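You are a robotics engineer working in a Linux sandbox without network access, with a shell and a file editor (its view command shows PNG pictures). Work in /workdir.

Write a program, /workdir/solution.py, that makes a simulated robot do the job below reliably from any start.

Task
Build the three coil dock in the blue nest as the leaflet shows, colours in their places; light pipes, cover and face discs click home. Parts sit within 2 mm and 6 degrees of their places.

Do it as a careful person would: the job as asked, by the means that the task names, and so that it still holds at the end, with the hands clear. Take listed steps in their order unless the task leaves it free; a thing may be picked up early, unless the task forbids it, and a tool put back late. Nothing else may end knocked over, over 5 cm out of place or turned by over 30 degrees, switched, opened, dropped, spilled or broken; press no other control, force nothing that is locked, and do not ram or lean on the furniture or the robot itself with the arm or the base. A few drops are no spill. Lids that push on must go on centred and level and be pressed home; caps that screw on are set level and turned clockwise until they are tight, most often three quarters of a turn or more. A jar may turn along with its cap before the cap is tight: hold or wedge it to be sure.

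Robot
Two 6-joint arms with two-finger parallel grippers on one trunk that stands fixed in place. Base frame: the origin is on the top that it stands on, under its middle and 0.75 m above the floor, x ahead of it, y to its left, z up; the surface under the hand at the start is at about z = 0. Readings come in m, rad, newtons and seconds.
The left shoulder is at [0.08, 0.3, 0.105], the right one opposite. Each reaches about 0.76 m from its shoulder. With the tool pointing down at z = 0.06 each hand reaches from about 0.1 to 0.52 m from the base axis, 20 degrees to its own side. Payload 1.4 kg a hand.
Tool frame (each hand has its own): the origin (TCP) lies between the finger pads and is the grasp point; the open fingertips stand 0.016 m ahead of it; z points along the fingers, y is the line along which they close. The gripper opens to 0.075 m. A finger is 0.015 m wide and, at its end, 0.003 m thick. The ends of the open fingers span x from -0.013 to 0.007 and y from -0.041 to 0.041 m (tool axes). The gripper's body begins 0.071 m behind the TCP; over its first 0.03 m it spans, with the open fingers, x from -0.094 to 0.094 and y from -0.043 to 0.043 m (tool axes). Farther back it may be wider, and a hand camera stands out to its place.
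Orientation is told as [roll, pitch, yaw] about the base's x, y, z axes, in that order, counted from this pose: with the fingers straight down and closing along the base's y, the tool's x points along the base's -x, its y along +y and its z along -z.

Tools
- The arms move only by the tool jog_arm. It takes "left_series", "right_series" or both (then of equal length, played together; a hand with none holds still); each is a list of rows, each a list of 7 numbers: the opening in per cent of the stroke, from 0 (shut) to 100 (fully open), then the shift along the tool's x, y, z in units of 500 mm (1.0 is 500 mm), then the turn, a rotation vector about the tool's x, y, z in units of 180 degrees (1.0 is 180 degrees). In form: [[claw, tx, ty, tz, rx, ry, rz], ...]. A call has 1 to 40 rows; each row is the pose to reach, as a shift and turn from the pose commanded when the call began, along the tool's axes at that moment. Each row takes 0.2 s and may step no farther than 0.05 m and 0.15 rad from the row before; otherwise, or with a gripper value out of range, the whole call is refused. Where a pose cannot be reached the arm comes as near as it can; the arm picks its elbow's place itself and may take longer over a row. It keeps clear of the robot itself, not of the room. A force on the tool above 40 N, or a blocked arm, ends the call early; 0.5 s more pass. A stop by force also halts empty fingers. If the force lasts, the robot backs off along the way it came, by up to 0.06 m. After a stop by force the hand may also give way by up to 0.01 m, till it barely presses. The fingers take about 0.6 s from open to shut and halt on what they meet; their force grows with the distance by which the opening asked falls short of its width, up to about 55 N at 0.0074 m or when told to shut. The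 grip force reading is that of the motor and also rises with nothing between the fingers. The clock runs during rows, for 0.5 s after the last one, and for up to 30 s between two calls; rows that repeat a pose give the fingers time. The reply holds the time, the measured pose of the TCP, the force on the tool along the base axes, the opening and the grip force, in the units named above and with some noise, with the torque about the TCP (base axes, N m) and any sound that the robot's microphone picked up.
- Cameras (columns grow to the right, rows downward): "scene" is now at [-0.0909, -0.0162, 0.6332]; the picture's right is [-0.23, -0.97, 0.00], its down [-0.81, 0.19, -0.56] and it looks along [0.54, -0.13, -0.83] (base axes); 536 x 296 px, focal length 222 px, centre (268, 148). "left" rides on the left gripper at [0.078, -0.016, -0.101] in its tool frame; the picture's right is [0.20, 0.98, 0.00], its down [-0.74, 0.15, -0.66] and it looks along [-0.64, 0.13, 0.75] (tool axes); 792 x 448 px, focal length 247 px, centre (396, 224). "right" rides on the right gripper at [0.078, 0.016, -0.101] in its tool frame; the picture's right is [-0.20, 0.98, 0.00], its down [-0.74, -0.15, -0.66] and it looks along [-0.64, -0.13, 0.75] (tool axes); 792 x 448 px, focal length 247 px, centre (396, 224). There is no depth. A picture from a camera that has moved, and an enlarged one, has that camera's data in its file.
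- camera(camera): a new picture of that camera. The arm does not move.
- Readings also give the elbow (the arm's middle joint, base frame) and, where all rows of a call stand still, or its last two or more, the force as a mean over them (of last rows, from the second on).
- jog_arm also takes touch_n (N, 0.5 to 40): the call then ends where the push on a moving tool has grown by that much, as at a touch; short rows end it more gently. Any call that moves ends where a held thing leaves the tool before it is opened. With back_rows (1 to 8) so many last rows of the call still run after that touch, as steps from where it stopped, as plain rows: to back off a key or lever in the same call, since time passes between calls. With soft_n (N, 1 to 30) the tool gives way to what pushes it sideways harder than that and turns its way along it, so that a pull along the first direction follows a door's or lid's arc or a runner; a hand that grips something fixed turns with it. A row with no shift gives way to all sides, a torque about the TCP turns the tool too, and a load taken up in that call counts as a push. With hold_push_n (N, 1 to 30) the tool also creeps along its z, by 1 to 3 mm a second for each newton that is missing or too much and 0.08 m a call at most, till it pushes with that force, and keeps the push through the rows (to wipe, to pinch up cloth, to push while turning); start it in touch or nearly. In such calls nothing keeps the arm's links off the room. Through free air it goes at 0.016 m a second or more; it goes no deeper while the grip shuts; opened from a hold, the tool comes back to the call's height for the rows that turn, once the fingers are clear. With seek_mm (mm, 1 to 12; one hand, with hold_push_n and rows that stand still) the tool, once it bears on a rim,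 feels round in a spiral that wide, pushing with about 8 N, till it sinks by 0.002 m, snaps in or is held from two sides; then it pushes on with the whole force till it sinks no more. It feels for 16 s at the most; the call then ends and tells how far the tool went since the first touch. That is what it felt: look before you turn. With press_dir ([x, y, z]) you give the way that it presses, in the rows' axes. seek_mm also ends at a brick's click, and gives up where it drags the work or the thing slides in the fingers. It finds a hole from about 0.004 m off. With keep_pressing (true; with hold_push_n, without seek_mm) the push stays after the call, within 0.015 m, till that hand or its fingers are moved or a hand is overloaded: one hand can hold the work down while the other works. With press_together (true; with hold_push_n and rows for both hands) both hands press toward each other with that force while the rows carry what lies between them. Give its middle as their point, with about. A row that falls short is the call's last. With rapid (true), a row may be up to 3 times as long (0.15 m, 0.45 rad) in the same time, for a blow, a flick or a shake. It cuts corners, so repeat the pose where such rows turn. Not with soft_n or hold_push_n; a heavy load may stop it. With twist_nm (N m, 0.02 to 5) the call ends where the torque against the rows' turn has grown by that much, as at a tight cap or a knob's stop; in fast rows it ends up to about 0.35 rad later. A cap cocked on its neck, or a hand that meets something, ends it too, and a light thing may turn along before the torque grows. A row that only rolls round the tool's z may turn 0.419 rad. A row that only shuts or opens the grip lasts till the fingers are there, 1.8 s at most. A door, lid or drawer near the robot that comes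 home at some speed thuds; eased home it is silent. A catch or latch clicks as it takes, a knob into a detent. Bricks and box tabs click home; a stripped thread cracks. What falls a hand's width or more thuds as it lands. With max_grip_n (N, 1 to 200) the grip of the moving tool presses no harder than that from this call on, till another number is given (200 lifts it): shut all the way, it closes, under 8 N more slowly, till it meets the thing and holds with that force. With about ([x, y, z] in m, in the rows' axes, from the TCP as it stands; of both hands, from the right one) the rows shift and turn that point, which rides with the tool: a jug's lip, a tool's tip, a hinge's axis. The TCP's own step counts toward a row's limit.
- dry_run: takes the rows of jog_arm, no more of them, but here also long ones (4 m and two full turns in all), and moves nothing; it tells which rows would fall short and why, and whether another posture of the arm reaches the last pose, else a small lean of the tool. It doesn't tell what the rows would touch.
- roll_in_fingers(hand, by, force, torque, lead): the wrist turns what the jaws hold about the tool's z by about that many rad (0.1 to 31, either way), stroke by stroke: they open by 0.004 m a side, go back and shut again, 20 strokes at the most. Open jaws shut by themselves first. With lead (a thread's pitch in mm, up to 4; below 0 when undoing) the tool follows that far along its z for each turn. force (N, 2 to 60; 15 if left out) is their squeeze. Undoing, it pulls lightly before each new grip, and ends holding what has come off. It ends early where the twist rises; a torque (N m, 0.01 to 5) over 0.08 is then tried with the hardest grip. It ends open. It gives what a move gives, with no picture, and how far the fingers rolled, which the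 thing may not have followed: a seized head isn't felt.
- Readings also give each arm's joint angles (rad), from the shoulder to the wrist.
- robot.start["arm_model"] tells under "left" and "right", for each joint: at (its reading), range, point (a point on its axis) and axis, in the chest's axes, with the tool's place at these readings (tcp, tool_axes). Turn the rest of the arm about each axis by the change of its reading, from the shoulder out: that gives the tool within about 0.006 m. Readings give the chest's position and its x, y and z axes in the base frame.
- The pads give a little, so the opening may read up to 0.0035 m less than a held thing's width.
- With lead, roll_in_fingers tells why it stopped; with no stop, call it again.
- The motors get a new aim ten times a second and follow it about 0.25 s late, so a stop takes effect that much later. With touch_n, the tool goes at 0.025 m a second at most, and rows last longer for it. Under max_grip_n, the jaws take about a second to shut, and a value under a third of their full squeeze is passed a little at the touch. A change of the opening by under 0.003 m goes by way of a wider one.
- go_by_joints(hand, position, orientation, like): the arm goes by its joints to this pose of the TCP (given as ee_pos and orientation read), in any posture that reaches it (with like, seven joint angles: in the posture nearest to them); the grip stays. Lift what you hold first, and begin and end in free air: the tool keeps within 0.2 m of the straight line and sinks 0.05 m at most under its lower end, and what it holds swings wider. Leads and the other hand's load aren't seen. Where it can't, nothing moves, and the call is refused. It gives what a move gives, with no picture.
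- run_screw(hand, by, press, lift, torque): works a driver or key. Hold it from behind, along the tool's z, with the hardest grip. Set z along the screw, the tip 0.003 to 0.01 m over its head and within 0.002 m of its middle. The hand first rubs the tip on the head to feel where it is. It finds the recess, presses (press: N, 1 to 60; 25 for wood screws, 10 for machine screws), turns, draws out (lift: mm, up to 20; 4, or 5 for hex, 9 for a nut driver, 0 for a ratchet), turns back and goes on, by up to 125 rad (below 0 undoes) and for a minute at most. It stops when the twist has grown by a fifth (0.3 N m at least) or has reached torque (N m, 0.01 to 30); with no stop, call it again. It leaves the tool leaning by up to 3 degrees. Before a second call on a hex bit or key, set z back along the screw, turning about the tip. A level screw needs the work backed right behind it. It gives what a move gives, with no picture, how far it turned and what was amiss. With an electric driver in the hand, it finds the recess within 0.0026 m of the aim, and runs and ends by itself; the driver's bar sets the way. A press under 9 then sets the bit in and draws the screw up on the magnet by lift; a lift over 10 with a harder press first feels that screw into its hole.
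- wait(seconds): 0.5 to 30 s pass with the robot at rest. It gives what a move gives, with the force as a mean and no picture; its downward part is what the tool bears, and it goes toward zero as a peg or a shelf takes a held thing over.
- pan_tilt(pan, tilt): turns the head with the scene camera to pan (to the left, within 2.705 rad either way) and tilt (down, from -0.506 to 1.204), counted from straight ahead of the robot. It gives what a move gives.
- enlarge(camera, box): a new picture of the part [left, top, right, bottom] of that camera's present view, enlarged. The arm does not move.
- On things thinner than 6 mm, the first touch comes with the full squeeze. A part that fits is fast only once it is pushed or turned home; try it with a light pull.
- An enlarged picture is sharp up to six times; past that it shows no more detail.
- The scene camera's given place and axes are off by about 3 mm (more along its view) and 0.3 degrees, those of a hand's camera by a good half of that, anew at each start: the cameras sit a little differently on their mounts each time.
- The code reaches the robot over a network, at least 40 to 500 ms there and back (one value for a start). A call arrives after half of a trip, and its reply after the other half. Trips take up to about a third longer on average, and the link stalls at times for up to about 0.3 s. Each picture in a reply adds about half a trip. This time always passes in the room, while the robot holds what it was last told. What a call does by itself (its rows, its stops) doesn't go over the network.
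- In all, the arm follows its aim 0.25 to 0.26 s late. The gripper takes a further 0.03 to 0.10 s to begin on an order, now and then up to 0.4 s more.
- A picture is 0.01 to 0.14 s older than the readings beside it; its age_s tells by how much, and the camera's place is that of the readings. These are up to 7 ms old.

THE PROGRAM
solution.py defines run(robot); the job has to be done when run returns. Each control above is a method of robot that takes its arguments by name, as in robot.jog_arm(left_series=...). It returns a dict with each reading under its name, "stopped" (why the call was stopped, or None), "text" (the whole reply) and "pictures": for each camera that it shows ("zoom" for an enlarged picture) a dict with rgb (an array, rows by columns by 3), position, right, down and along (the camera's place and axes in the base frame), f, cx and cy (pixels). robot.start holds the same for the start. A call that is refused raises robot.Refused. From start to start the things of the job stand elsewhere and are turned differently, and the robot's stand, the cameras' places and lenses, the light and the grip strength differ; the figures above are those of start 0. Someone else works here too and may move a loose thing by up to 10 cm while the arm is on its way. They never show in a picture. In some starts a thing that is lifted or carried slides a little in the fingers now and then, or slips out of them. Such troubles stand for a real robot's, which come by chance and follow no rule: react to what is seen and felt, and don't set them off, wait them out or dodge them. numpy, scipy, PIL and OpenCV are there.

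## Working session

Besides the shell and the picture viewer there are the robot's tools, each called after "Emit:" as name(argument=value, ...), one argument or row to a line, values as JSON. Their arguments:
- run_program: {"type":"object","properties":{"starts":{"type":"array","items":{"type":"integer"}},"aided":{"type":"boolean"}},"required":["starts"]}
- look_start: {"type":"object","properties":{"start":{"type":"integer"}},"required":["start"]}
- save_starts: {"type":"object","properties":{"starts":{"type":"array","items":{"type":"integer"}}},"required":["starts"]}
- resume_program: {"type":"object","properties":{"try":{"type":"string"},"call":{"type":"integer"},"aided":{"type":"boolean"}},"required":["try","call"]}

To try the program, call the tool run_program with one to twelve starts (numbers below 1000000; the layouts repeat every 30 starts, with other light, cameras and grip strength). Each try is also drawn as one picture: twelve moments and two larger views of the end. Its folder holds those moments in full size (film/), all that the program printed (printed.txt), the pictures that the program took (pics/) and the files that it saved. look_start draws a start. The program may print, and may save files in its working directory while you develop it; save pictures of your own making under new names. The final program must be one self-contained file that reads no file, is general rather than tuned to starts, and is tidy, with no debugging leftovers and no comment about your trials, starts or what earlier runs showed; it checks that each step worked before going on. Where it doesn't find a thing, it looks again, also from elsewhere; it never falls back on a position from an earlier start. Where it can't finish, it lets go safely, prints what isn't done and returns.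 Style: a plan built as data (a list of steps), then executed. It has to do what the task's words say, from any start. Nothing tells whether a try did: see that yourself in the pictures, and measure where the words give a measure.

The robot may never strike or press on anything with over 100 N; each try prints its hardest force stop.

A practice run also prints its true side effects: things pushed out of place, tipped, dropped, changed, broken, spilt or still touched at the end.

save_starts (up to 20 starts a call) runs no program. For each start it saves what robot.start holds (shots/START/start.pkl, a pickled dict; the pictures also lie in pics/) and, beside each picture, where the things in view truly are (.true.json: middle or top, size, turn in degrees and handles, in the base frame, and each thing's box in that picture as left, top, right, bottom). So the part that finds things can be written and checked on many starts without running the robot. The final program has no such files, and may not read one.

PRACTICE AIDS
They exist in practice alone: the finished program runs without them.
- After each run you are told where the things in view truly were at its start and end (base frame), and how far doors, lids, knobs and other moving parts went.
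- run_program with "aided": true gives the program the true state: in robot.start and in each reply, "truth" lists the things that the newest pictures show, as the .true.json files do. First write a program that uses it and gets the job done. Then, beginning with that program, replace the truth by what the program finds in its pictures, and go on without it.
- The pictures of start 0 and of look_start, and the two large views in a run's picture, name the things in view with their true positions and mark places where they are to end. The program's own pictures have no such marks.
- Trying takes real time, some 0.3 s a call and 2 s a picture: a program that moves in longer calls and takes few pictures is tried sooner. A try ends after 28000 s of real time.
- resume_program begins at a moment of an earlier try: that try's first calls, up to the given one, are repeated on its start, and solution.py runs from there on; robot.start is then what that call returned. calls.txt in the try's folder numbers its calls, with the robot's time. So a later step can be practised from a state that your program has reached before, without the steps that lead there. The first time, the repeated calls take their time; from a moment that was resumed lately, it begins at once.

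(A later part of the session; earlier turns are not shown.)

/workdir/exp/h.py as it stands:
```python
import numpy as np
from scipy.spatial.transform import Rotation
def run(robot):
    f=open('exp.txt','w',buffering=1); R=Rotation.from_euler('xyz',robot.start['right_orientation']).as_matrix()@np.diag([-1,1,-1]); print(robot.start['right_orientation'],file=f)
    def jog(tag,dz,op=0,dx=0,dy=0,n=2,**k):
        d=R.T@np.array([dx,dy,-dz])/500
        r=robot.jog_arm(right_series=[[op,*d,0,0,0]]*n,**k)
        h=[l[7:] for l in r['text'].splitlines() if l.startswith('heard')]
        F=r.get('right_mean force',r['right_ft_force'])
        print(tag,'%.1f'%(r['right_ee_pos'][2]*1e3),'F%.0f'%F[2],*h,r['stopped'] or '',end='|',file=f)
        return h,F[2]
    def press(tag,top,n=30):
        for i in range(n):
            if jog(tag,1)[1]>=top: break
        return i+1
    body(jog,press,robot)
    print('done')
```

```bash
cd /workdir && wc -l src/*.py && cat build.sh && cat hooks/log.py && cat sum.py
```

```text
  103 src/00_head.py
  182 src/10_shape.py
  183 src/20_fit.py
  108 src/22_chart.py
  166 src/25_parts.py
  133 src/27_plan.py
   59 src/30_arm.py
   72 src/40_belief.py
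  247 src/50_robot.py
  241 src/60_room.py
  269 src/70_scene.py
  371 src/80_work.py
 2134 total
#!/bin/bash
# build.sh [hook ...]  -> solution.py
cd /workdir; cat src/*.py > solution.py; for h in "$@"; do cat hooks/$h.py >> solution.py; done; python -m py_compile solution.py && wc -l solution.py


# ======================= development hooks (not part of the final program)
import pickle, time, os, traceback, json
np.set_printoptions(precision=2, suppress=True, linewidth=220)
LOG = open("log.txt", "w", buffering=1); os.makedirs("ov", exist_ok=True); T0 = time.time()
class D: calls = 0; n = 0; B = None; last_truth = []; fits = []; scans = 0
def log(*a): print("[%d %.0fs]" % (D.calls, time.time() - T0), *a, file=LOG)
def fmt(s): return "r(%.1f %.1f %.1f) t(%.1f %.1f %.1f)" % (*(s[:3] / DEG), *(s[3:] / MM))
def raw(p): return dict(png=cv2.imencode(".jpg", p.rgb, [cv2.IMWRITE_JPEG_QUALITY, 97])[1], f=p.f, c=p.centre, pose=p.pose)
def wrap(cls):
    def deco(f):
        old = getattr(cls, f.__name__); setattr(cls, f.__name__, lambda *a, **k: f(old, *a, **k))
    return deco
def print(*a, _p=print, **k):
    if k: _p(*a, **k)
    else: _p(*a); log("PRINT", *a)
@wrap(Link)
def call(old, self, control, **k):
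    r = old(self, control, **k); D.calls += 1
    if D.calls > 1400: raise SystemError("too long")
    if "truth" in r and r["truth"]: D.last_truth = r["truth"]["things"] if isinstance(r["truth"], dict) else r["truth"]
    extra = [l for l in r["text"].split("\n") if not l.startswith(("time_s", "left_", "right_", "chest", "head pan", "left joints", "right joints", "taken")) and "times; it has" not in l and l.strip()]
    if extra or r.get("stopped"): log("  !!", control, r.get("stopped"), extra)
    return r
def overlay(fitter, where):
    seen = list(fitter.seen(where)); p, rows = max(seen, key=lambda s: len(s[1])) if seen else (fitter.pictures[0], np.zeros((0, 12)))
    im = (255 * (p.rgb / 255.) ** .7).astype("uint8").copy()
    for u, v in p.project(apply(where, rows[:, :3])):
        cv2.circle(im, (int((u - .5) * 16), int((v - .5) * 16)), 14, (255, 0, 0), -1, cv2.LINE_AA, 4)
    return im, p
@wrap(Fitter)
def locate(old, self, guess, spread):
    f = old(self, guess, spread); D.fits.append((self, guess, spread, f)); return f
@wrap(Scene)
def sight(old, self, eye, pictures, thing, *a, **k):
    D.fits = []; D.B = self; t = time.process_time(); r = old(self, eye, pictures, thing, *a, **k); D.n += 1
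    F, g, sp, f = D.fits[-1] if r is None or r is D.fits[-1][3] else D.fits[0]
    log("  see#%d" % D.n, eye.name, thing.kind.name, "HELD" if thing.holder else "", "OK" if r else "FAIL", " ".join("%.2f" % x[3].support for x in D.fits), "n=%d" % f.count, fmt(f.step), "cpu %.1f" % (time.process_time() - t))
    im, p = overlay(F, f.pose); D.fits = []
    cv2.imwrite("ov/%03d.jpg" % D.n, im[..., ::-1], [cv2.IMWRITE_JPEG_QUALITY, 85])
    plain = lambda x: tuple(plain(y) for y in x) if isinstance(x, tuple) else [plain(y) for y in x] if isinstance(x, list) else x
    pickle.dump(dict(kind=thing.kind.name, held=bool(thing.holder), pics=[raw(p)], guess=g, spread=sp, pose=f.pose, support=f.support, eye=eye.name, camera=eye.camera,
                     blinds=[(s.rows if isinstance(s, Balls) else plain(s.solids), w) for s, w in F.blinds], tool=inverse(eye.mount) if eye is not self.head else None), open("ov/%03d.pkl" % D.n, "wb"))
    return r
@wrap(Scene)
def try_out(old, self, eye, pictures, kind, where):
    m = old(self, eye, pictures, kind, where); D.fits = []
    if m > .55: log("  try", eye.name, kind.name, np.round(where[:2, 3], 3), "yaw %.0f" % (yaw_of(where) / DEG), "%.2f" % m)
    return m
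@wrap(Eye)
def tiles(old, self, points):
    r = old(self, points); D.scans += 1; pickle.dump(dict(eye=self.name, camera=self.camera, pics=[raw(p) for p in r]), open("scan%d.pkl" % D.scans, "wb")); log("SCAN", D.scans, self.name, len(r)); return r
@wrap(Scene)
def survey(old, self):
    old(self); log("SURVEYED missing", [k.name for k in self.missing().elements()])
    D.vain = getattr(D, "vain", 0) + bool(self.missing())
    if D.vain > 2: raise SystemError("search in vain")
    if D.scans < 12: log("  things", [(t.kind.name[:7], *np.round(t.pose[:2, 3], 2).tolist()) for t in self.things])
@wrap(Arm)
def follow(old, self, path, push=0.0, free=True, **k):
    before = self.motors; r = old(self, path, push, free, **k)
    goal = forward(self.name, path[-1]); e = self.tool[:3, 3] - goal[:3, 3]
    F = r.get(self.name + "_mean force", r[self.name + "_ft_force"])
    log("  move", self.name, "n=%d" % len(path), "push %g" % push if push else "", "at", np.round(self.tool[:3, 3] / MM, 1), "err", np.round(e / MM, 1), "dq", np.round((self.joints - path[-1]) * 1e3).astype(int), "F", np.round(F, 0), "w %.1f" % (self.read("gripper_width") / MM))
    return r
@wrap(Arm)
def set_opening(old, self, o, **k):
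    r = old(self, o, **k); log("  grip", self.name, "%.1f -> %.1f" % (o / MM, self.read("gripper_width") / MM), "N", self.read("finger_force")); return r
@wrap(Builder)
def approach(old, self, c):
    t = c.source @ c.grasp; u = c.target @ c.grasp
    log("TAKE", c.thing.kind.name, c.thing.pose[:3, 3].round(3).tolist(), "tilt %.0f" % (angle_between(c.source[:3, 2], UP) / DEG), "to", c.target[:3, 3].round(3).tolist(), c.arm.name, "cost %.1f" % c.cost, "pitch %.0f" % (np.arcsin(-c.grasp[2, 0]) / DEG), "yaw %.0f -> %.0f" % (yaw_of(t @ pose(TOOL_DOWN)) / DEG, yaw_of(u @ pose(TOOL_DOWN)) / DEG))
    return old(self, c)
@wrap(Builder)
def insert(old, self, step, c):
    r = old(self, step, c); log("INSERT", step.kind.name, r, "clicks %d/%d" % (self.link.clicks, len(self.clicking)), fmt(step_between(twin(self.seat_of(step), c.thing.place, step.kind.period), c.thing.place))); return r
@wrap(Builder)
def check(old, self, arm, step, thing, *a):
    try: return old(self, arm, step, thing, *a)
    finally: log("CHECK", thing.kind.name, fmt(step_between(twin(self.seat_of(step), thing.pose, thing.kind.period), thing.pose)))
@wrap(Builder)
def press(old, self, step, x): log("PRESS", step.kind.name, step.x, x); return old(self, step, x)
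@wrap(Builder)
def set_down(old, self, *a): log("SETDOWN"); return old(self, *a)
_run = run
def run(robot):
    try: _run(robot)
    except Exception: log(traceback.format_exc()); print("CRASH")
    log("END cpu %.0f" % time.process_time())
import sys,glob,re
# sum.py run [starts]: troubles and oddities per try
for f in sorted(glob.glob('/workdir/runs/%s_start*/log.txt'%sys.argv[1]),key=lambda f:int(f.split('start')[1].split('/')[0])):
    s=f.split('start')[1].split('/')[0]
    if len(sys.argv)>2 and s not in sys.argv[2:]: continue
    print('==',s); last=''
    for l in open(f):
        l=re.sub(r'^\[(\d+) \d+s\] *',r'\1 ',l.strip())
        if ' TAKE ' in l: last=l
        if re.search(r"PRINT|PRESS|SETDOWN|INSERT .* False|SURVEYED missing \['|Error|END",l) or ('!!' in l and "['heard: snap']" not in l): print('  ',l[:150])
```

```bash
cd /workdir && cat src/00_head.py src/25_parts.py src/27_plan.py src/30_arm.py
```

```text
"""Builds the three coil dock in the blue nest, in the order of its leaflet.

The head camera maps the bench. Every grasp and every placing is then aimed with the hand's own
camera, by fitting the known outline of the part, and of what it goes on, to enlarged pictures.
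Lengths are in metres, except in the drawings of the parts, which are in millimetres.
"""
import itertools
from collections import Counter, namedtuple
from dataclasses import dataclass
from functools import lru_cache

import cv2
import numpy as np
from scipy import ndimage
from scipy.spatial import ConvexHull
from scipy.spatial.transform import Rotation

MM = 1e-3
DEG = np.pi / 180
UP = np.array([0.0, 0.0, 1.0])


class Trouble(Exception):
    """A step did not work out as it should."""


# ---------------------------------------------------------------- poses

def turn(vector):
    return cv2.Rodrigues(np.asarray(vector, float))[0]


def turn_x(angle):
    return turn([angle, 0, 0])


def turn_y(angle):
    return turn([0, angle, 0])


def turn_z(angle):
    return turn([0, 0, angle])


def turn_vector(rotation):
    return Rotation.from_matrix(rotation).as_rotvec()


def pose(rotation=None, position=(0, 0, 0)):
    out = np.eye(4)
    out[:3, 3] = position
    if rotation is not None:
        out[:3, :3] = rotation
    return out


def inverse(a):
    return pose(a[:3, :3].T, -a[:3, :3].T @ a[:3, 3])


def apply(a, points):
    return np.asarray(points) @ a[:3, :3].T + a[:3, 3]


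def moved(a, step):
    """Pose a after a turn step[:3] and a shift step[3:], both in its own axes."""
    return a @ pose(turn(step[:3]), step[3:])


def step_between(a, b):
    d = inverse(a) @ b
    return np.r_[turn_vector(d[:3, :3]), d[:3, 3]]


def shifted(a, shift):
    return pose(a[:3, :3], a[:3, 3] + shift)


def level(x, y, z=0.0, yaw=0.0):
    return pose(turn_z(yaw), (x, y, z))


def yaw_of(a):
    return np.arctan2(a[1, 0], a[0, 0])


def angle_between(u, v):
    return np.arctan2(np.linalg.norm(np.cross(u, v)), np.dot(u, v))


def wrapped(angle, period=2 * np.pi):
    return (angle + period / 2) % period - period / 2


def skew(v):
    return np.array([[0, -v[2], v[1]], [v[2], 0, -v[0]], [-v[1], v[0], 0]])


def carry_steps(a):
    """Matrix that takes a small step of frame X to the same motion as a step of frame X @ a."""
    back = a[:3, :3].T
    return np.block([[back, np.zeros((3, 3))], [-back @ skew(a[:3, 3]), back]])



# ---------------------------------------------------------------- drawings of the parts

POSTS, SOCKETS, FAN_PLACE = (-72, 2, 76), (-35, 39, 113), -114
NEST_TOP = 10.2


def leaflet_point(across, up):
    return np.array([0.5 * up, across, 0.866 * up])


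def leaflet_shape():
    s = Shape()
    corners = [leaflet_point(*corner) for corner in ((-213, 0), (213, 0), (213, 304), (-213, 304))]
    for k in range(4):
        s.line(corners[k - 1], corners[k], corners[k - 2] - corners[k - 1], BRIGHT, 10)
    s.hull(corners + [(200, -213, 0), (200, 213, 0)])
    return s


def nest_shape():
    s = Shape()
    s.frame(-155, 155, -44.8, 44.8, 10, BLUE, pitch=5)
    s.box(-155, 155, -44.8, 44.8, 0, 10)
    s.frame(-154.1, -142.9, -28, 28, 11.1, ORANGE)
    for a in (-1, 1):
        ridges = [(*sorted((a * 136.9, a * 141.4)), -20, 20)]
        for b in (-1, 1):
            s.ring(a * 147, b * 37, 11.5, 3.8, BRIGHT, 16)
            ridges.append((*sorted((a * 78, a * 122)), *sorted((b * 30.7, b * 35.3))))
        for ridge in ridges:
            s.frame(*ridge, 14.1, pitch=5)
            s.box(*ridge, 10, 14.1)
    return s


def floor_shape():
    s = Shape()
    s.frame(-135, 135, -29.3, 29.3, 2.4, DARK, pitch=5, shows=INSIDE)
    s.frame(-135, 135, -29.2, 29.2, 0.1, DARK, pitch=5, shows=OUTSIDE)
    s.box(-135, 135, -29.2, 29.2, 0, 2.4)
    s.frame(-129.7, 129.7, -24.8, 24.8, 8.2, pitch=8)
    s.box(-129.7, 129.7, -24.8, 24.8, 2, 8.2)
    s.frame(-129.2, -106, -22, 22, 11.6, ORANGE)
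    s.box(-129.2, -106, -22, 22, 2, 11.6)
    for x in (-100, *SOCKETS):
        s.frame(x - 1.8, x + 1.8, -19.7, 19.7, 11.7, pitch=4)
        s.box(x - 1.8, x + 1.8, -19.7, 19.7, 2, 11.7)
    for x in POSTS:
        s.ring(x, 0, 11.6, 7.8)
        s.drum(x, 0, 7.8, 2, 11.6)
        s.shaft(x, 0, 3.8, 11.6, 30.4)
        s.ring(x, 0, 30.4, 3.8, count=16)
        s.ring(x, 0, 32, 2.3, count=12)
    return s


def board_shape():
    s = Shape()
    s.frame(-130, 130, -24.3, 24.3, 1.6, GREEN, pitch=5)
    s.box(-130, 130, -24.3, 24.3, 0, 1.6)
    for x in POSTS:
        s.ring(x, 0, 1.6, 4.5, -GREEN, 16)
    for x in SOCKETS:
        s.ring(x, 0, 7.7, 7.2, shows=INSIDE)
        s.ring(x, 0, 7.7, 5.15, count=16)
        s.ring(x, 0, 1.6, 7.2, -GREEN)
        s.drum(x, 0, 7.2, 1.6, 7.7)
        for a in (-1, 1):
            s.frame(x + a * 6.5 - 3, x + a * 6.5 + 3, -a * 17 - 3, -a * 17 + 3, 2.4, -GREEN, 2)
    for half, tint in ((15.7, BRIGHT), (13.2, DARK)):
        s.frame(FAN_PLACE - half, FAN_PLACE + half, -half, half, 5, tint, corner=2)
    s.box(FAN_PLACE - 15.7, FAN_PLACE + 15.7, -15.7, 15.7, 1.6, 5)
    return s


def fan_shape():
    s = Shape()
    s.frame(-12.8, 12.8, -12.8, 12.8, 12.7, DARK, 1.5, 2, INSIDE)
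    s.frame(-12.6, 12.6, -12.6, 12.6, 0.3, DARK, 1.5, 2, OUTSIDE)
    s.frame(-11, 11, -11, 11, 13, ANY, 2, 2, OUTSIDE)
    s.ring(0, 0, 12.5, 4.5, ORANGE, 32)
    s.box(-12.6, 12.6, -12.6, 12.6, 0.3, 12.5)
    return s


def pipe_shape():
    s = Shape()
    s.shaft(0, 0, 4.95, 0.7, 21.9, PALE, 14)
    s.ring(0, 0, 0.7, 4.95, PALE, 36)
    s.ring(0, 0, 21.9, 4.95, count=36)
    s.ring(0, 0, 24.1, 3.3, count=20)
    return s


def sink_shape():
    s = Shape()
    s.ring(0, 0, 10, 4.35, count=36)
    s.drum(0, 0, 11, 0, 10)
    for k in range(20):
        spin = turn_z(k * np.pi / 10)
        for a in (-1, 1):
            s.line(spin @ (12, a * 1.2, 10), spin @ (16.6, a * 0.75, 10), spin @ (0, -a, 0), PALE, 1.6)
        s.line(spin @ (17, -0.4, 10), spin @ (17, 0.4, 10), spin @ (-1, 0, 0), PALE)
    return s


def disc_shape(radius, bottom, top, tint=ANY, bore=0.0):
    s = Shape()
    s.ring(0, 0, top, radius, tint, 56, INSIDE)
    s.ring(0, 0, bottom, radius, tint, 56, OUTSIDE)
    s.drum(0, 0, radius, bottom, top, bore)
    if bore:
        s.ring(0, 0, top, bore, count=20, shows=OUTSIDE)
    return s


def coil_shape(radius):
    s = disc_shape(radius, 0.1, 4, bore=4.35)
    s.ring(0, 0, 4, radius - 3.1, count=40)
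    s.ring(0, 0, 4, 8.1)
    return s


def cover_shape():
    s = Shape()
    s.frame(-135, 135, -29, 29, 33, BRIGHT, pitch=5)
    s.frame(-135, 135, -29, 29, 0, BRIGHT, pitch=5)
    holes = [(x, 22.7) for x in POSTS] + [(x, 6) for x in SOCKETS]
    s.box(-135, 135, -29, 29, 30, 33, holes)
    for a in (-1, 1):
        s.box(*sorted((a * 131, a * 135)), -29, 29, 0, 31)
        s.box(-135, 135, *sorted((a * 25, a * 29)), 0, 31)
    for x, radius in holes:
        s.ring(x, 0, 33, radius, DARK, 8 + int(1.4 * radius))
    for y in range(-15, 16, 5):
        s.frame(-126, -102, y - 1.1, y + 1.1, 33, DARK, pitch=6)
    return s


def face_shape():
    return disc_shape(26, 6, 11)


def finger_outline(half):
    """The edges of both fingers as their own camera sees them, half open by so many millimetres."""
    s = Shape()
    for a in (-1, 1):
        s.line((-7, a * half, 11.7), (-12.1, a * half, 6.9), (0, 0, -1), DARK, 1.2)
        s.line((-13.6, a * half, 5.4), (-36.2, a * half, -27), (1, 0, 0), DARK, 2)
        s.line((6, a * (half + 3), 11), (6, a * (half + 7.4), -13.4), (0, -a, 0), DARK, 1.5)
        s.line((6, a * (half + 7.4), -13.4), (6, a * (half + 21.8), -48), (0, -a, 0), DARK, 2)
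    return s


def finger_solids(half):
    s = Shape()
    s.box(-94, 12, -60, 60, -100, -66)
    for a in (-1, 1):
        tip = [(7, 14, 3.2), (-6, 14, 3.2), (-13, 7, 4)]
        waist = [(7, -13.4, 7.6), (-27, -13.4, 7.6)]
        root = [(8, -66, 29), (-64, -66, 29)]
        for corners in (tip + waist, waist + root):
            s.hull([(x, a * (half + y), z) for x, z, thick in corners for y in (0, thick)])
    return s


# ---------------------------------------------------------------- the parts and the plan

@dataclass(frozen=True)
class Grip:
    """Where the fingers take a part (millimetres), and by what steps they may turn round it.

    A flat part on the bench is taken with the fingertips pushed down on the bench.
    """
    width: float
    tips: float
    top: float
    x: float = 0.0
    period: float = 0.0
    push: float = 0.0


@dataclass(frozen=True, eq=False)
class Kind:
    """A sort of thing: half its length and width, and its height, in millimetres.

    Period is the turn that maps it onto itself, zero for round parts. It may lie on a rack of the
    height shelf. Its guides begin at the height entry above its place; it is let go at drop.
    A part that clicks home has spots (along x) on which it may be pressed.
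    """
    name: str
    shape: Shape
    looks: tuple
    size: tuple
    period: float = 0.0
    grips: tuple = ()
    entry: float = 0.0
    drop: float = 0.0
    shelf: float = 0.0
    spots: tuple = ()
    squeeze: float = 20.0


def circles(z, *radii):
    return np.vstack([circle(radius, z, 10) for radius in radii])


def border(length, width, z):
    return np.vstack([lattice(np.linspace(-length, length, 9), (-width, width), [z]),
                      lattice((-length, length), np.linspace(-width, width, 7), [z])])


def coil(colour, paint, radius):
    looks = (Patch(paint, 0.5, circles(4, 6.2)), Patch(Paint.ORANGE, 0.6, circles(4, radius / 2 + 2.5)),
             Patch(paint, 0.3, circles(4, radius - 1.5)))
    grips = Grip(2 * radius, -1.5, 4), Grip(2 * radius, 0.3, 4, push=3)
    return Kind(colour + " coil", coil_shape(radius), looks, (radius, radius, 4), 0, grips,
                entry=6.3, drop=2, shelf=15)


def face(colour, paint):
    looks = (Patch(paint, 1, circle(2, 11, 3)), Patch(paint, 0.95, circles(11, 4, 7, 12, 22)),
             lacks(paint, 0.7, circles(8, 33)))
    return Kind(colour + " face disc", face_shape(), looks, (26, 26, 11), 0, (Grip(52, 6.3, 11),),
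                entry=6, spots=(0,))


WHOLE = 2 * np.pi
LEAFLET = Kind("leaflet", leaflet_shape(), (
    Patch(Paint.WHITE, 0.6, np.array([leaflet_point(y, 8) for y in range(-20, 21, 10)])),
    lacks(Paint.WHITE, 0.6, lattice([-12], range(-200, 201, 50), [0])),
    Patch(Paint.WHITE, 0.7, np.array([leaflet_point(*p) for p in lattice(range(-208, 209, 52), (8, 50, 100))])),
    lacks(Paint.WHITE, 0.6, np.array([leaflet_point(*p) for p in lattice((-226, 226), (10, 40, 70, 100))]))),
    (200, 213, 263), WHOLE)
NEST = Kind("nest", nest_shape(), (
    Patch(Paint.BLUE, 0.1, circles(10, 40)),
    Patch(Paint.BLUE, 0.5, border(134, 40, 10)),
    lacks(Paint.BLUE, 0.8, border(162, 52, 8)),
    Patch(Paint.BLUE, 0.6, lattice([148], range(-25, 26, 10), [10]))),
    (155, 45, 14), WHOLE)
FLOOR = Kind("floor", floor_shape(), (
    Patch(Paint.SLATE, 0.5, circles(8, 15)),
    Patch(Paint.ORANGE, 0.5, lattice((-123, -112), (-15, 0, 15), [11.6])),
    Patch(Paint.SLATE, 0.6, lattice((-90, -55, -15, 20, 58, 95, 125), (-19, 19), [8])),
    lacks(Paint.SLATE, 0.4, border(143, 37, 3))),
    (135, 29, 32), WHOLE, (Grip(7.8, 16, 30, x=2),), entry=4, shelf=7, squeeze=40)
BOARD = Kind("board", board_shape(), (
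    Patch(Paint.GREEN, 0.6, circles(1.6, 14)),
    Patch(Paint.BLACK, 0.3, np.vstack([circle(6, 7.7, 4, x) for x in SOCKETS])),
    Patch(Paint.GREEN, 0.55, border(122, 18, 1.6)),
    lacks(Paint.GREEN, 0.8, border(137, 31, 1.6)),
    Patch(Paint.WHITE, 0, border(14.5, 14.5, 5) + (FAN_PLACE, 0, 0))),
    (130, 24.5, 8), WHOLE, (Grip(49, -5, 1.6, period=np.pi),), entry=20, shelf=14)
FAN = Kind("fan", fan_shape(), (
    Patch(Paint.ORANGE, 0.7, circle(1.5, 12.5, 4)),
    Patch(Paint.BLACK, 0.7, border(10, 10, 13)),
    lacks(Paint.BLACK, 0.25, border(16, 16, 8))),
    (13, 13, 13), WHOLE / 4, (Grip(26, 6.5, 13, period=WHOLE / 4),), entry=4.5)
PIPE = Kind("light pipe", pipe_shape(), (
    Patch(Paint.WHITE, 0.75, circle(1.7, 24, 4)),
    Patch(Paint.GLASS, 0.6, lattice([0], [0], range(4, 15, 2))),
    lacks(Paint.WHITE, 0.5, circles(24, 8.5)),
    Patch(Paint.BENCH, 0.25, circles(24, 10, 14))),
    (5, 5, 24), 0, (Grip(10, 10, 22),), entry=6.1, spots=(0,), squeeze=35)
SINK = Kind("heat sink", sink_shape(), (
    Patch(Paint.WHITE, 0.8, circles(10, 8)),
    lacks(Paint.WHITE, 0.5, circle(1, 10, 4)),
    lacks(Paint.WHITE, 0.6, circles(8, 23))),
    (17, 17, 10), 0, (Grip(34, 3, 10),), entry=18.3)
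FERRITE = Kind("ferrite", disc_shape(21.9, 0.2, 1.8, bore=4.35), (
    Patch(Paint.BLACK, 0.9, circles(2, 10)),
    Patch(Paint.BLACK, 0.9, circles(2, 18)),
    lacks(Paint.BLACK, 0.7, circles(2, 26))),
    (22, 22, 2), 0, (Grip(44, -4, 2), Grip(44, 0.3, 2, push=3)), entry=8.3, shelf=15.3)
COVER = Kind("cover", cover_shape(), (
    Patch(Paint.WHITE, 0.4, circles(33, 26)),
    lacks(Paint.WHITE, 0.8, lattice(POSTS, (-10, 10), [33])),
    Patch(Paint.WHITE, 0.8, lattice((-97, -35, 39, 105, 125), (-22, -14, 14, 22), [33])),
    lacks(Paint.SNOW, 0, lattice((-120, -114, -108), range(-15, 16, 5), [33])),
    lacks(Paint.WHITE, 0.3, border(142, 36, 33))),
    (135, 29, 33), WHOLE, (Grip(58, 16, 33, period=np.pi),), entry=11, spots=(-114, 127), squeeze=35)
COILS = coil("blue", Paint.BLUE, 21.4), coil("yellow", Paint.YELLOW, 18), coil("red", Paint.RED, 14.35)
FACES = face("black", Paint.BLACK), face("grey", Paint.GREY), face("pink", Paint.PINK)

# A step puts a part x along the dock from its middle, and z above the nest's plate (millimetres).
Step = namedtuple("Step", "kind x z")
PLAN = [
    Step(FLOOR, 0, 0),
    Step(BOARD, 0, 12.1),
    Step(FAN, FAN_PLACE, 13.7),
    *(Step(PIPE, x, 13.7) for x in SOCKETS),
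    *(Step(SINK, x, 13.7) for x in POSTS),
    *(Step(FERRITE, x, 23.7) for x in POSTS),
    *(Step(kind, x, 25.7) for kind, x in zip(COILS, POSTS)),
    Step(COVER, 0, 3),
    *(Step(kind, x, 30) for kind, x in zip(FACES, POSTS)),
]

# ---------------------------------------------------------------- the arms' kinematics

HANDS = ("left", "right")
SIDE = {"left": 1, "right": -1}
TOOL_DOWN = np.diag([-1.0, 1.0, -1.0])
UPPER_ARM, FOREARM, FOREARM_BEND, WRIST = 0.264, 0.2522, 0.2402, 0.074
WRIST_TO_TOOL = np.array([0.044, 0.0, 0.1664])
JOINT_LOW = np.array([-2.583, -1.535, 0.035, -1.535, 0.035, -2.059])
JOINT_HIGH = np.array([3.019, 2.059, 3.054, 1.535, 3.106, 2.059])


def column(hand):
    return np.array([0.06, 0.3 * SIDE[hand], 0.105])


def linkage(hand, q):
    """The tool's pose, and each joint's axis and a point on it."""
    side = SIDE[hand]
    forearm = FOREARM * np.array([-np.sin(FOREARM_BEND), 0, np.cos(FOREARM_BEND)])
    chain = [(column(hand), (0, 0, -side), q[0]), ((0.02, 0, 0), (0, 1, 0), q[1]),
             ((0, 0, UPPER_ARM), (0, 1, 0), q[2]), (forearm, (0, 1, 0), q[3] - np.pi),
             ((0, 0, -WRIST), (side, 0, 0), q[4] - np.pi / 2), ((0, 0, 0), (0, 0, side), q[5])]
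    frame, axes, points = np.eye(4), [], []
    for offset, axis, angle in chain:
        frame = frame @ pose(turn(angle * np.array(axis, float)), offset)
        axes.append(frame[:3, :3] @ axis)
        points.append(frame[:3, 3])
    return frame @ pose(TOOL_DOWN) @ pose(None, WRIST_TO_TOOL), np.array(axes), np.array(points)


def forward(hand, q):
    return linkage(hand, q)[0]


def joints_for(hand, tool):
    """Joint angles for a tool pose, elbow up; None if the arm is too short."""
    side, rotation = SIDE[hand], tool[:3, :3]
    wrist = tool[:3, 3] - rotation @ WRIST_TO_TOOL - column(hand)
    bearing = np.arctan2(wrist[1], wrist[0])
    local = turn_z(-bearing) @ rotation
    swing, pitch = np.arcsin(local[1, 2]), np.arctan2(-local[0, 2], -local[2, 2])
    roll = yaw_of((turn_y(pitch) @ turn_x(swing) @ TOOL_DOWN).T @ local)
    out = np.hypot(wrist[0], wrist[1]) - 0.02 + WRIST * np.sin(pitch)
    rise = wrist[2] + WRIST * np.cos(pitch)
    cosine = (out ** 2 + rise ** 2 - UPPER_ARM ** 2 - FOREARM ** 2) / (2 * UPPER_ARM * FOREARM)
    if abs(cosine) > 1:
        return None
    bend = np.arccos(cosine)
    shoulder = np.arctan2(out, rise) - np.arctan2(FOREARM * np.sin(bend), UPPER_ARM + FOREARM * cosine)
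    elbow = bend + FOREARM_BEND
    return np.array([-side * bearing, shoulder, elbow, pitch + np.pi - shoulder - elbow,
                     np.pi / 2 + side * swing, -side * roll])


def read_pose(reply, hand):
    rotation = Rotation.from_euler("xyz", reply[hand + "_orientation"]).as_matrix()
    return pose(rotation @ TOOL_DOWN, reply[hand + "_ee_pos"])
```

```bash
cd /workdir && cat src/40_belief.py src/50_robot.py
```

```text
# ---------------------------------------------------------------- what is known, and how well

class Belief:
    """A Kalman filter over the errors of the arms, of the head and of the things' poses.

    Terms are (item, matrix) pairs: the sum of each item's error times its matrix.
    """

    def __init__(self):
        self.slots, self.spread = {}, np.zeros((0, 0))

    def matrix(self, terms, rows=6):
        out = np.zeros((rows, len(self.spread)))
        for item, matrix in terms:
            out[:, self.slots[item]] += matrix
        return out

    def spread_of(self, terms):
        matrix = self.matrix(terms)
        return matrix @ self.spread @ matrix.T

    def renew(self, item, spread, terms=()):
        """From now on the item's error is the terms, and a fresh error of that spread."""
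        if item not in self.slots:
            self.slots[item] = slice(len(self.spread), len(self.spread) + len(spread))
            self.spread = np.pad(self.spread, (0, len(spread)))
        slot, matrix = self.slots[item], self.matrix(terms, len(spread))
        shared = matrix @ self.spread
        self.spread[slot], self.spread[:, slot] = shared, shared.T
        self.spread[slot, slot] = shared @ matrix.T + spread

    def forget(self, item):
        gone = np.arange(len(self.spread))[self.slots.pop(item)]
        self.spread = np.delete(np.delete(self.spread, gone, 0), gone, 1)
        for other, slot in self.slots.items():
            if slot.start > gone[0]:
                self.slots[other] = slice(slot.start - len(gone), slot.stop - len(gone))

    def loosen(self, item, spread):
        self.renew(item, spread, [(item, np.eye(len(spread)))])

    def learn(self, terms, spread, fit):
        """Takes in a fit of what the terms stand for, made with that spread as its prior."""
        gain = np.linalg.solve(spread, self.matrix(terms) @ self.spread).T
        left = np.linalg.inv(np.linalg.inv(spread) + fit.information)
        self.spread -= gain @ (spread - left) @ gain.T
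        self.spread = (self.spread + self.spread.T) / 2
        step = gain @ fit.step
        for item, slot in self.slots.items():
            item.correct(step[slot])


class Thing:
    """Something on the bench. While an arm holds it, its pose is in that tool's frame."""

    def __init__(self, kind, where):
        self.kind, self.shape, self.pose, self.holder = kind, kind.shape, where, None

    @property
    def place(self):
        return self.holder.tool @ self.pose if self.holder else self.pose

    def correct(self, step):
        self.pose = moved(self.pose, step)


def twin(where, near, period):
    """The pose that looks like where, given the period, and is turned most like near."""
    off = yaw_of(inverse(where) @ near)
    return where @ level(0, 0, 0, off - wrapped(off, period) if period else off)


# ---------------------------------------------------------------- the robot

STROKE = 0.075
JOINT_STIFFNESS = np.array([190.0, 260.0, 215.0, 20.0, 20.0, 10.0])
JOINT_FRICTION = np.array([4.0, 3.5, 5.0, 6.5, 4.0, 6.0]) * 1e-3
JOINT_ERROR = np.array([17.0, 17.0, 17.0, 28.0, 33.0, 35.0]) * 1e-3
POSTURE_ERROR = np.array([3.0, 3.5, 3.0, 3.5, 3.5, 3.5]) * 1e-3
SHOULDER_SAG, COLUMN_PLAY = 0.014, 0.002


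class Link:
    """Calls the robot, keeps its newest readings, and counts the parts that it has heard click home."""

    def __init__(self, robot):
        self.robot, self.reading, self.calls, self.clicks = robot, robot.start, 0, 0

    def call(self, control, **arguments):
        try:
            reply = getattr(self.robot, control)(**arguments)
        except self.robot.Refused as refusal:
            raise Trouble(f"{control} was refused: {refusal}") from refusal
        self.calls += 1
        if "left_ee_pos" in reply:
            self.reading = reply
        for line in reply["text"].splitlines():
            if line.startswith("heard"):
                self.clicks += line.count("snap") - line.count("pop")
        return reply


class Eye:
    """A camera. Its pose is known up to errors that the belief estimates."""

    def __init__(self, link, name):
        self.link, self.name = link, name
        self.lens = Picture(link.reading["pictures"][name])

    def enlarge(self, middle, zoom):
        half = self.lens.size / zoom / 2
        middle = np.clip(middle, half, self.lens.size - half)
        box = np.rint(np.r_[middle - half, middle + half]).astype(int).tolist()
        return Picture(self.link.call("enlarge", camera=self.name, box=box)["pictures"]["zoom"])

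    def picture(self, points=None):
        """The whole view, or the sharpest picture that shows the points."""
        if points is not None:
            pixels = np.clip(self.lens.project(apply(inverse(self.camera), points)), 0, self.lens.size)
            zoom = min(6.0, *(self.lens.size / (np.ptp(pixels, axis=0) + 4)))
            if zoom > 1.1:
                return self.enlarge((pixels.min(0) + pixels.max(0)) / 2, zoom)
        return Picture(self.link.call("camera", camera=self.name)["pictures"][self.name])

    def tiles(self, points):
        """Enlarged pictures that together show all the points in view."""
        zoom = int(np.ceil(650 / self.lens.f))
        pixels = self.lens.project(apply(inverse(self.camera), points))
        cells = np.unique((pixels[self.lens.inside(pixels)] * zoom / self.lens.size).astype(int), axis=0)
        return [self.enlarge((cell + 0.5) * self.lens.size / zoom, 0.95 * zoom) for cell in cells]


class Head(Eye):
    def __init__(self, link, belief):
        super().__init__(link, "scene")
        self.belief, self.error, self.told = belief, np.eye(4), self.lens.pose
        belief.renew(self, spread_of(0.4 * DEG, 0.4 * DEG, 4 * MM, 6 * MM))

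    @property
    def camera(self):
        return self.told @ self.error

    def correct(self, step):
        self.error = moved(self.error, step)

    def pull(self, place):
        return -carry_steps(inverse(self.camera) @ place)

    def turn_to(self, pan, tilt):
        self.link.call("pan_tilt", pan=float(pan), tilt=float(tilt))
        self.told = self.picture().pose
        self.belief.loosen(self, spread_of(0.1 * DEG, 0.1 * DEG, 0.5 * MM, 0.5 * MM))


class Arm(Eye):
    """An arm and its hand's camera. Poses and joint angles are the true ones, as far as known."""

    def __init__(self, link, belief, hand):
        super().__init__(link, hand)
        self.belief, self.held, self.grip = belief, None, None
        self.calibrated = self.oriented = False
        self.aim, self.aim_known = read_pose(link.reading, hand), False
        self.mount = inverse(self.aim) @ self.lens.pose
        self.opening = STROKE
        self.errors, self.play = np.zeros((2, 6)), 0.0
        self.errors[0, 1] = SHOULDER_SAG
        self.friction, self.bias = JOINT_FRICTION.copy(), np.zeros(6)
        belief.renew(self, np.diag(np.r_[JOINT_ERROR, POSTURE_ERROR] ** 2))

    def read(self, what):
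        return self.link.reading[f"{self.name}_{what}"]

    @property
    def motors(self):
        angles = joints_for(self.name, read_pose(self.link.reading, self.name))
        return np.delete(self.read("joint angles"), 2) if angles is None else angles

    @property
    def offsets(self):
        return self.errors.sum(0) + np.r_[self.play, np.zeros(5)]

    @property
    def joints(self):
        return self.motors + self.offsets

    @property
    def tool(self):
        return forward(self.name, self.joints)

    @property
    def camera(self):
        return self.tool @ self.mount

    def correct(self, step):
        self.errors += step.reshape(2, 6)

    def pull(self, place):
        """How the errors of this arm change the pose in which it sees something at that place."""
        _, axes, points = linkage(self.name, self.joints)
        back = place[:3, :3].T
        return -np.tile(np.vstack([back @ axes.T, back @ np.cross(axes, place[:3, 3] - points).T]), 2)

    def calibrate(self):
        """Finds how the camera sits on the hand from the outline of the open fingers."""
        self.set_opening(STROKE)
        guess = inverse(self.mount)
        carry = carry_steps(guess)
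        spread = carry @ spread_of(0.17 * DEG, 0.17 * DEG, 1.7 * MM, 1.7 * MM) @ carry.T
        outline = finger_outline(self.read("gripper_width") / 2 / MM)
        fit = Fitter([self.enlarge(self.lens.centre, 2.2)], outline).refine(guess, spread, 2 * MM)
        if fit.support > 0.7:
            self.mount, self.calibrated = inverse(fit.pose), True
        return self.calibrated

    def send(self, aims, **options):
        """Commands poses in the frame of the readings, one row each."""
        for first in range(0, len(aims), 40):
            steps = [step_between(self.aim, aim) for aim in aims[first:first + 40]]
            rows = [[100 * self.opening / STROKE, *(step[3:] / 0.5), *(step[:3] / np.pi)]
                    for step in steps]
            reply = self.link.call("jog_arm", **{self.name + "_series": np.array(rows).tolist()},
                                   **options)
            self.aim = aims[first + len(rows) - 1]
            if reply["stopped"] or "out of reach" in reply["text"]:
                self.aim, self.aim_known = read_pose(reply, self.name), False
                break
        return reply

    def set_opening(self, opening, **options):
        self.opening = min(opening, STROKE)
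        return self.send([self.aim] * 2, **options)

    def closed_on(self, grip):
        return abs(self.read("gripper_width") / MM - 0.975 * grip.width + 0.5) < 1.7 + 0.025 * grip.width

    def renew_aim(self):
        """After a stop the commanded pose is unknown; in free air it can be set afresh."""
        if not self.aim_known:
            angles = Rotation.from_matrix(self.aim[:3, :3] @ TOOL_DOWN).as_euler("xyz")
            self.link.call("go_by_joints", hand=self.name, position=self.aim[:3, 3].tolist(),
                           orientation=angles.tolist())
            self.aim_known = True

    def follow(self, path, push=0.0, free=True, **options):
        """Moves through joint angles, a row each, leading each joint by its friction.

        The last rows build up a push (newtons, downward) at the tool's point.
        """
        before, motors = self.joints, self.motors
        path = np.array(path)
        ways, aims, play = np.zeros(6), [], self.play
        for here, there in zip([before, *path], path):
            ways = np.where(np.abs(there - here) > 1e-4, np.sign(there - here), ways)
            ways[np.abs(there - before) < 4e-4] = 0
            play = -ways[0] * COLUMN_PLAY if ways[0] else play
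            lead = self.bias + ways * self.friction
            aims.append(there - self.errors.sum(0) - np.r_[play, np.zeros(5)] + lead)
        tool, axes, points = linkage(self.name, path[-1])
        bend = -push * np.cross(axes, tool[:3, 3] - points)[:, 2] / JOINT_STIFFNESS
        aims += [aims[-1] + share * bend for share in ((0.4, 0.8, 1, 1, 1) if push else (0,))]
        reply = self.send([forward(self.name, np.clip(aim, JOINT_LOW, JOINT_HIGH)) for aim in aims],
                          **options)
        turned = self.motors - motors
        self.play = np.clip(self.play - turned[0], -COLUMN_PLAY, COLUMN_PLAY)
        if ways[0] and abs(turned[0]) > 4 * COLUMN_PLAY:
            self.play = play
        self.drift(turned)
        if reply["stopped"]:
            raise Trouble(f"the {self.name} arm was stopped: {reply['stopped']}")
        if free and self.aim_known:
            miss = np.where((ways != 0) & (turned * ways > 1e-3), aims[-1] - self.motors - lead, 0)
            self.bias += 0.2 * miss
            self.friction = np.clip(self.friction + 0.2 * ways * miss, 0.5 * JOINT_FRICTION,
                                    3 * JOINT_FRICTION)
        return reply

    def drift(self, turned):
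        """The errors that go with the posture fade as the arm moves, and new ones come."""
        keep = np.exp(-np.linalg.norm(turned[1:]) / 0.6)
        fresh = POSTURE_ERROR ** 2 * (1 - keep ** 2) + 0.3e-3 ** 2
        fresh[0] += min(abs(turned[0]), 0.7 * COLUMN_PLAY) ** 2
        self.errors[1] *= keep
        self.belief.renew(self, np.diag(np.r_[np.zeros(6), fresh]),
                          [(self, np.diag(np.repeat([1, keep], 6)))])

    def line(self, goal, pace=8 * MM, **options):
        """Takes the tool straight to a pose, at so much a row, slowing toward the end."""
        start = self.tool
        step = step_between(start, goal)
        rows = 1 + int(1.4 * max(np.linalg.norm(step[3:]) / pace, np.linalg.norm(step[:3]) / 0.06))
        shares = np.sin(np.pi / 2 * np.arange(1, rows + 2) / (rows + 1))
        path = [joints_for(self.name, moved(start, share * step)) for share in shares]
        if any(joints is None for joints in path):
            raise Trouble("a straight move is out of reach")
        return self.follow(path, **options)

    def travel(self, corners):
        """Goes through free air by way of joint angles, speeding up and slowing down gently."""
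        corners = np.array([self.joints, *corners])
        lengths = np.abs(np.diff(corners, axis=0)) / (0.05, 0.05, 0.06, 0.08, 0.08, 0.1)
        along = np.r_[0, np.cumsum(np.linalg.norm(lengths, axis=1) + 1e-6)]
        rows = 3 + int(1.3 * along[-1])
        times = np.arange(1, rows + 1) / rows
        spots = along[-1] * (times - 0.3 * np.sin(WHOLE * times) / WHOLE)
        self.renew_aim()
        self.follow(np.array([np.interp(spots, along, angles) for angles in corners.T]).T)
        if not self.aim_known:
            raise Trouble(f"the {self.name} arm fell short on its way")

    def rise(self, height):
        """Lifts the tool straight up, as far toward that height as the arm can."""
        for share in (1, 0.7, 0.4):
            goal = shifted(self.tool, share * height * UP)
            joints = joints_for(self.name, goal)
            if joints is not None and (JOINT_LOW < joints).all() and (joints < JOINT_HIGH).all():
                self.line(goal, 5 * MM)
                return
```

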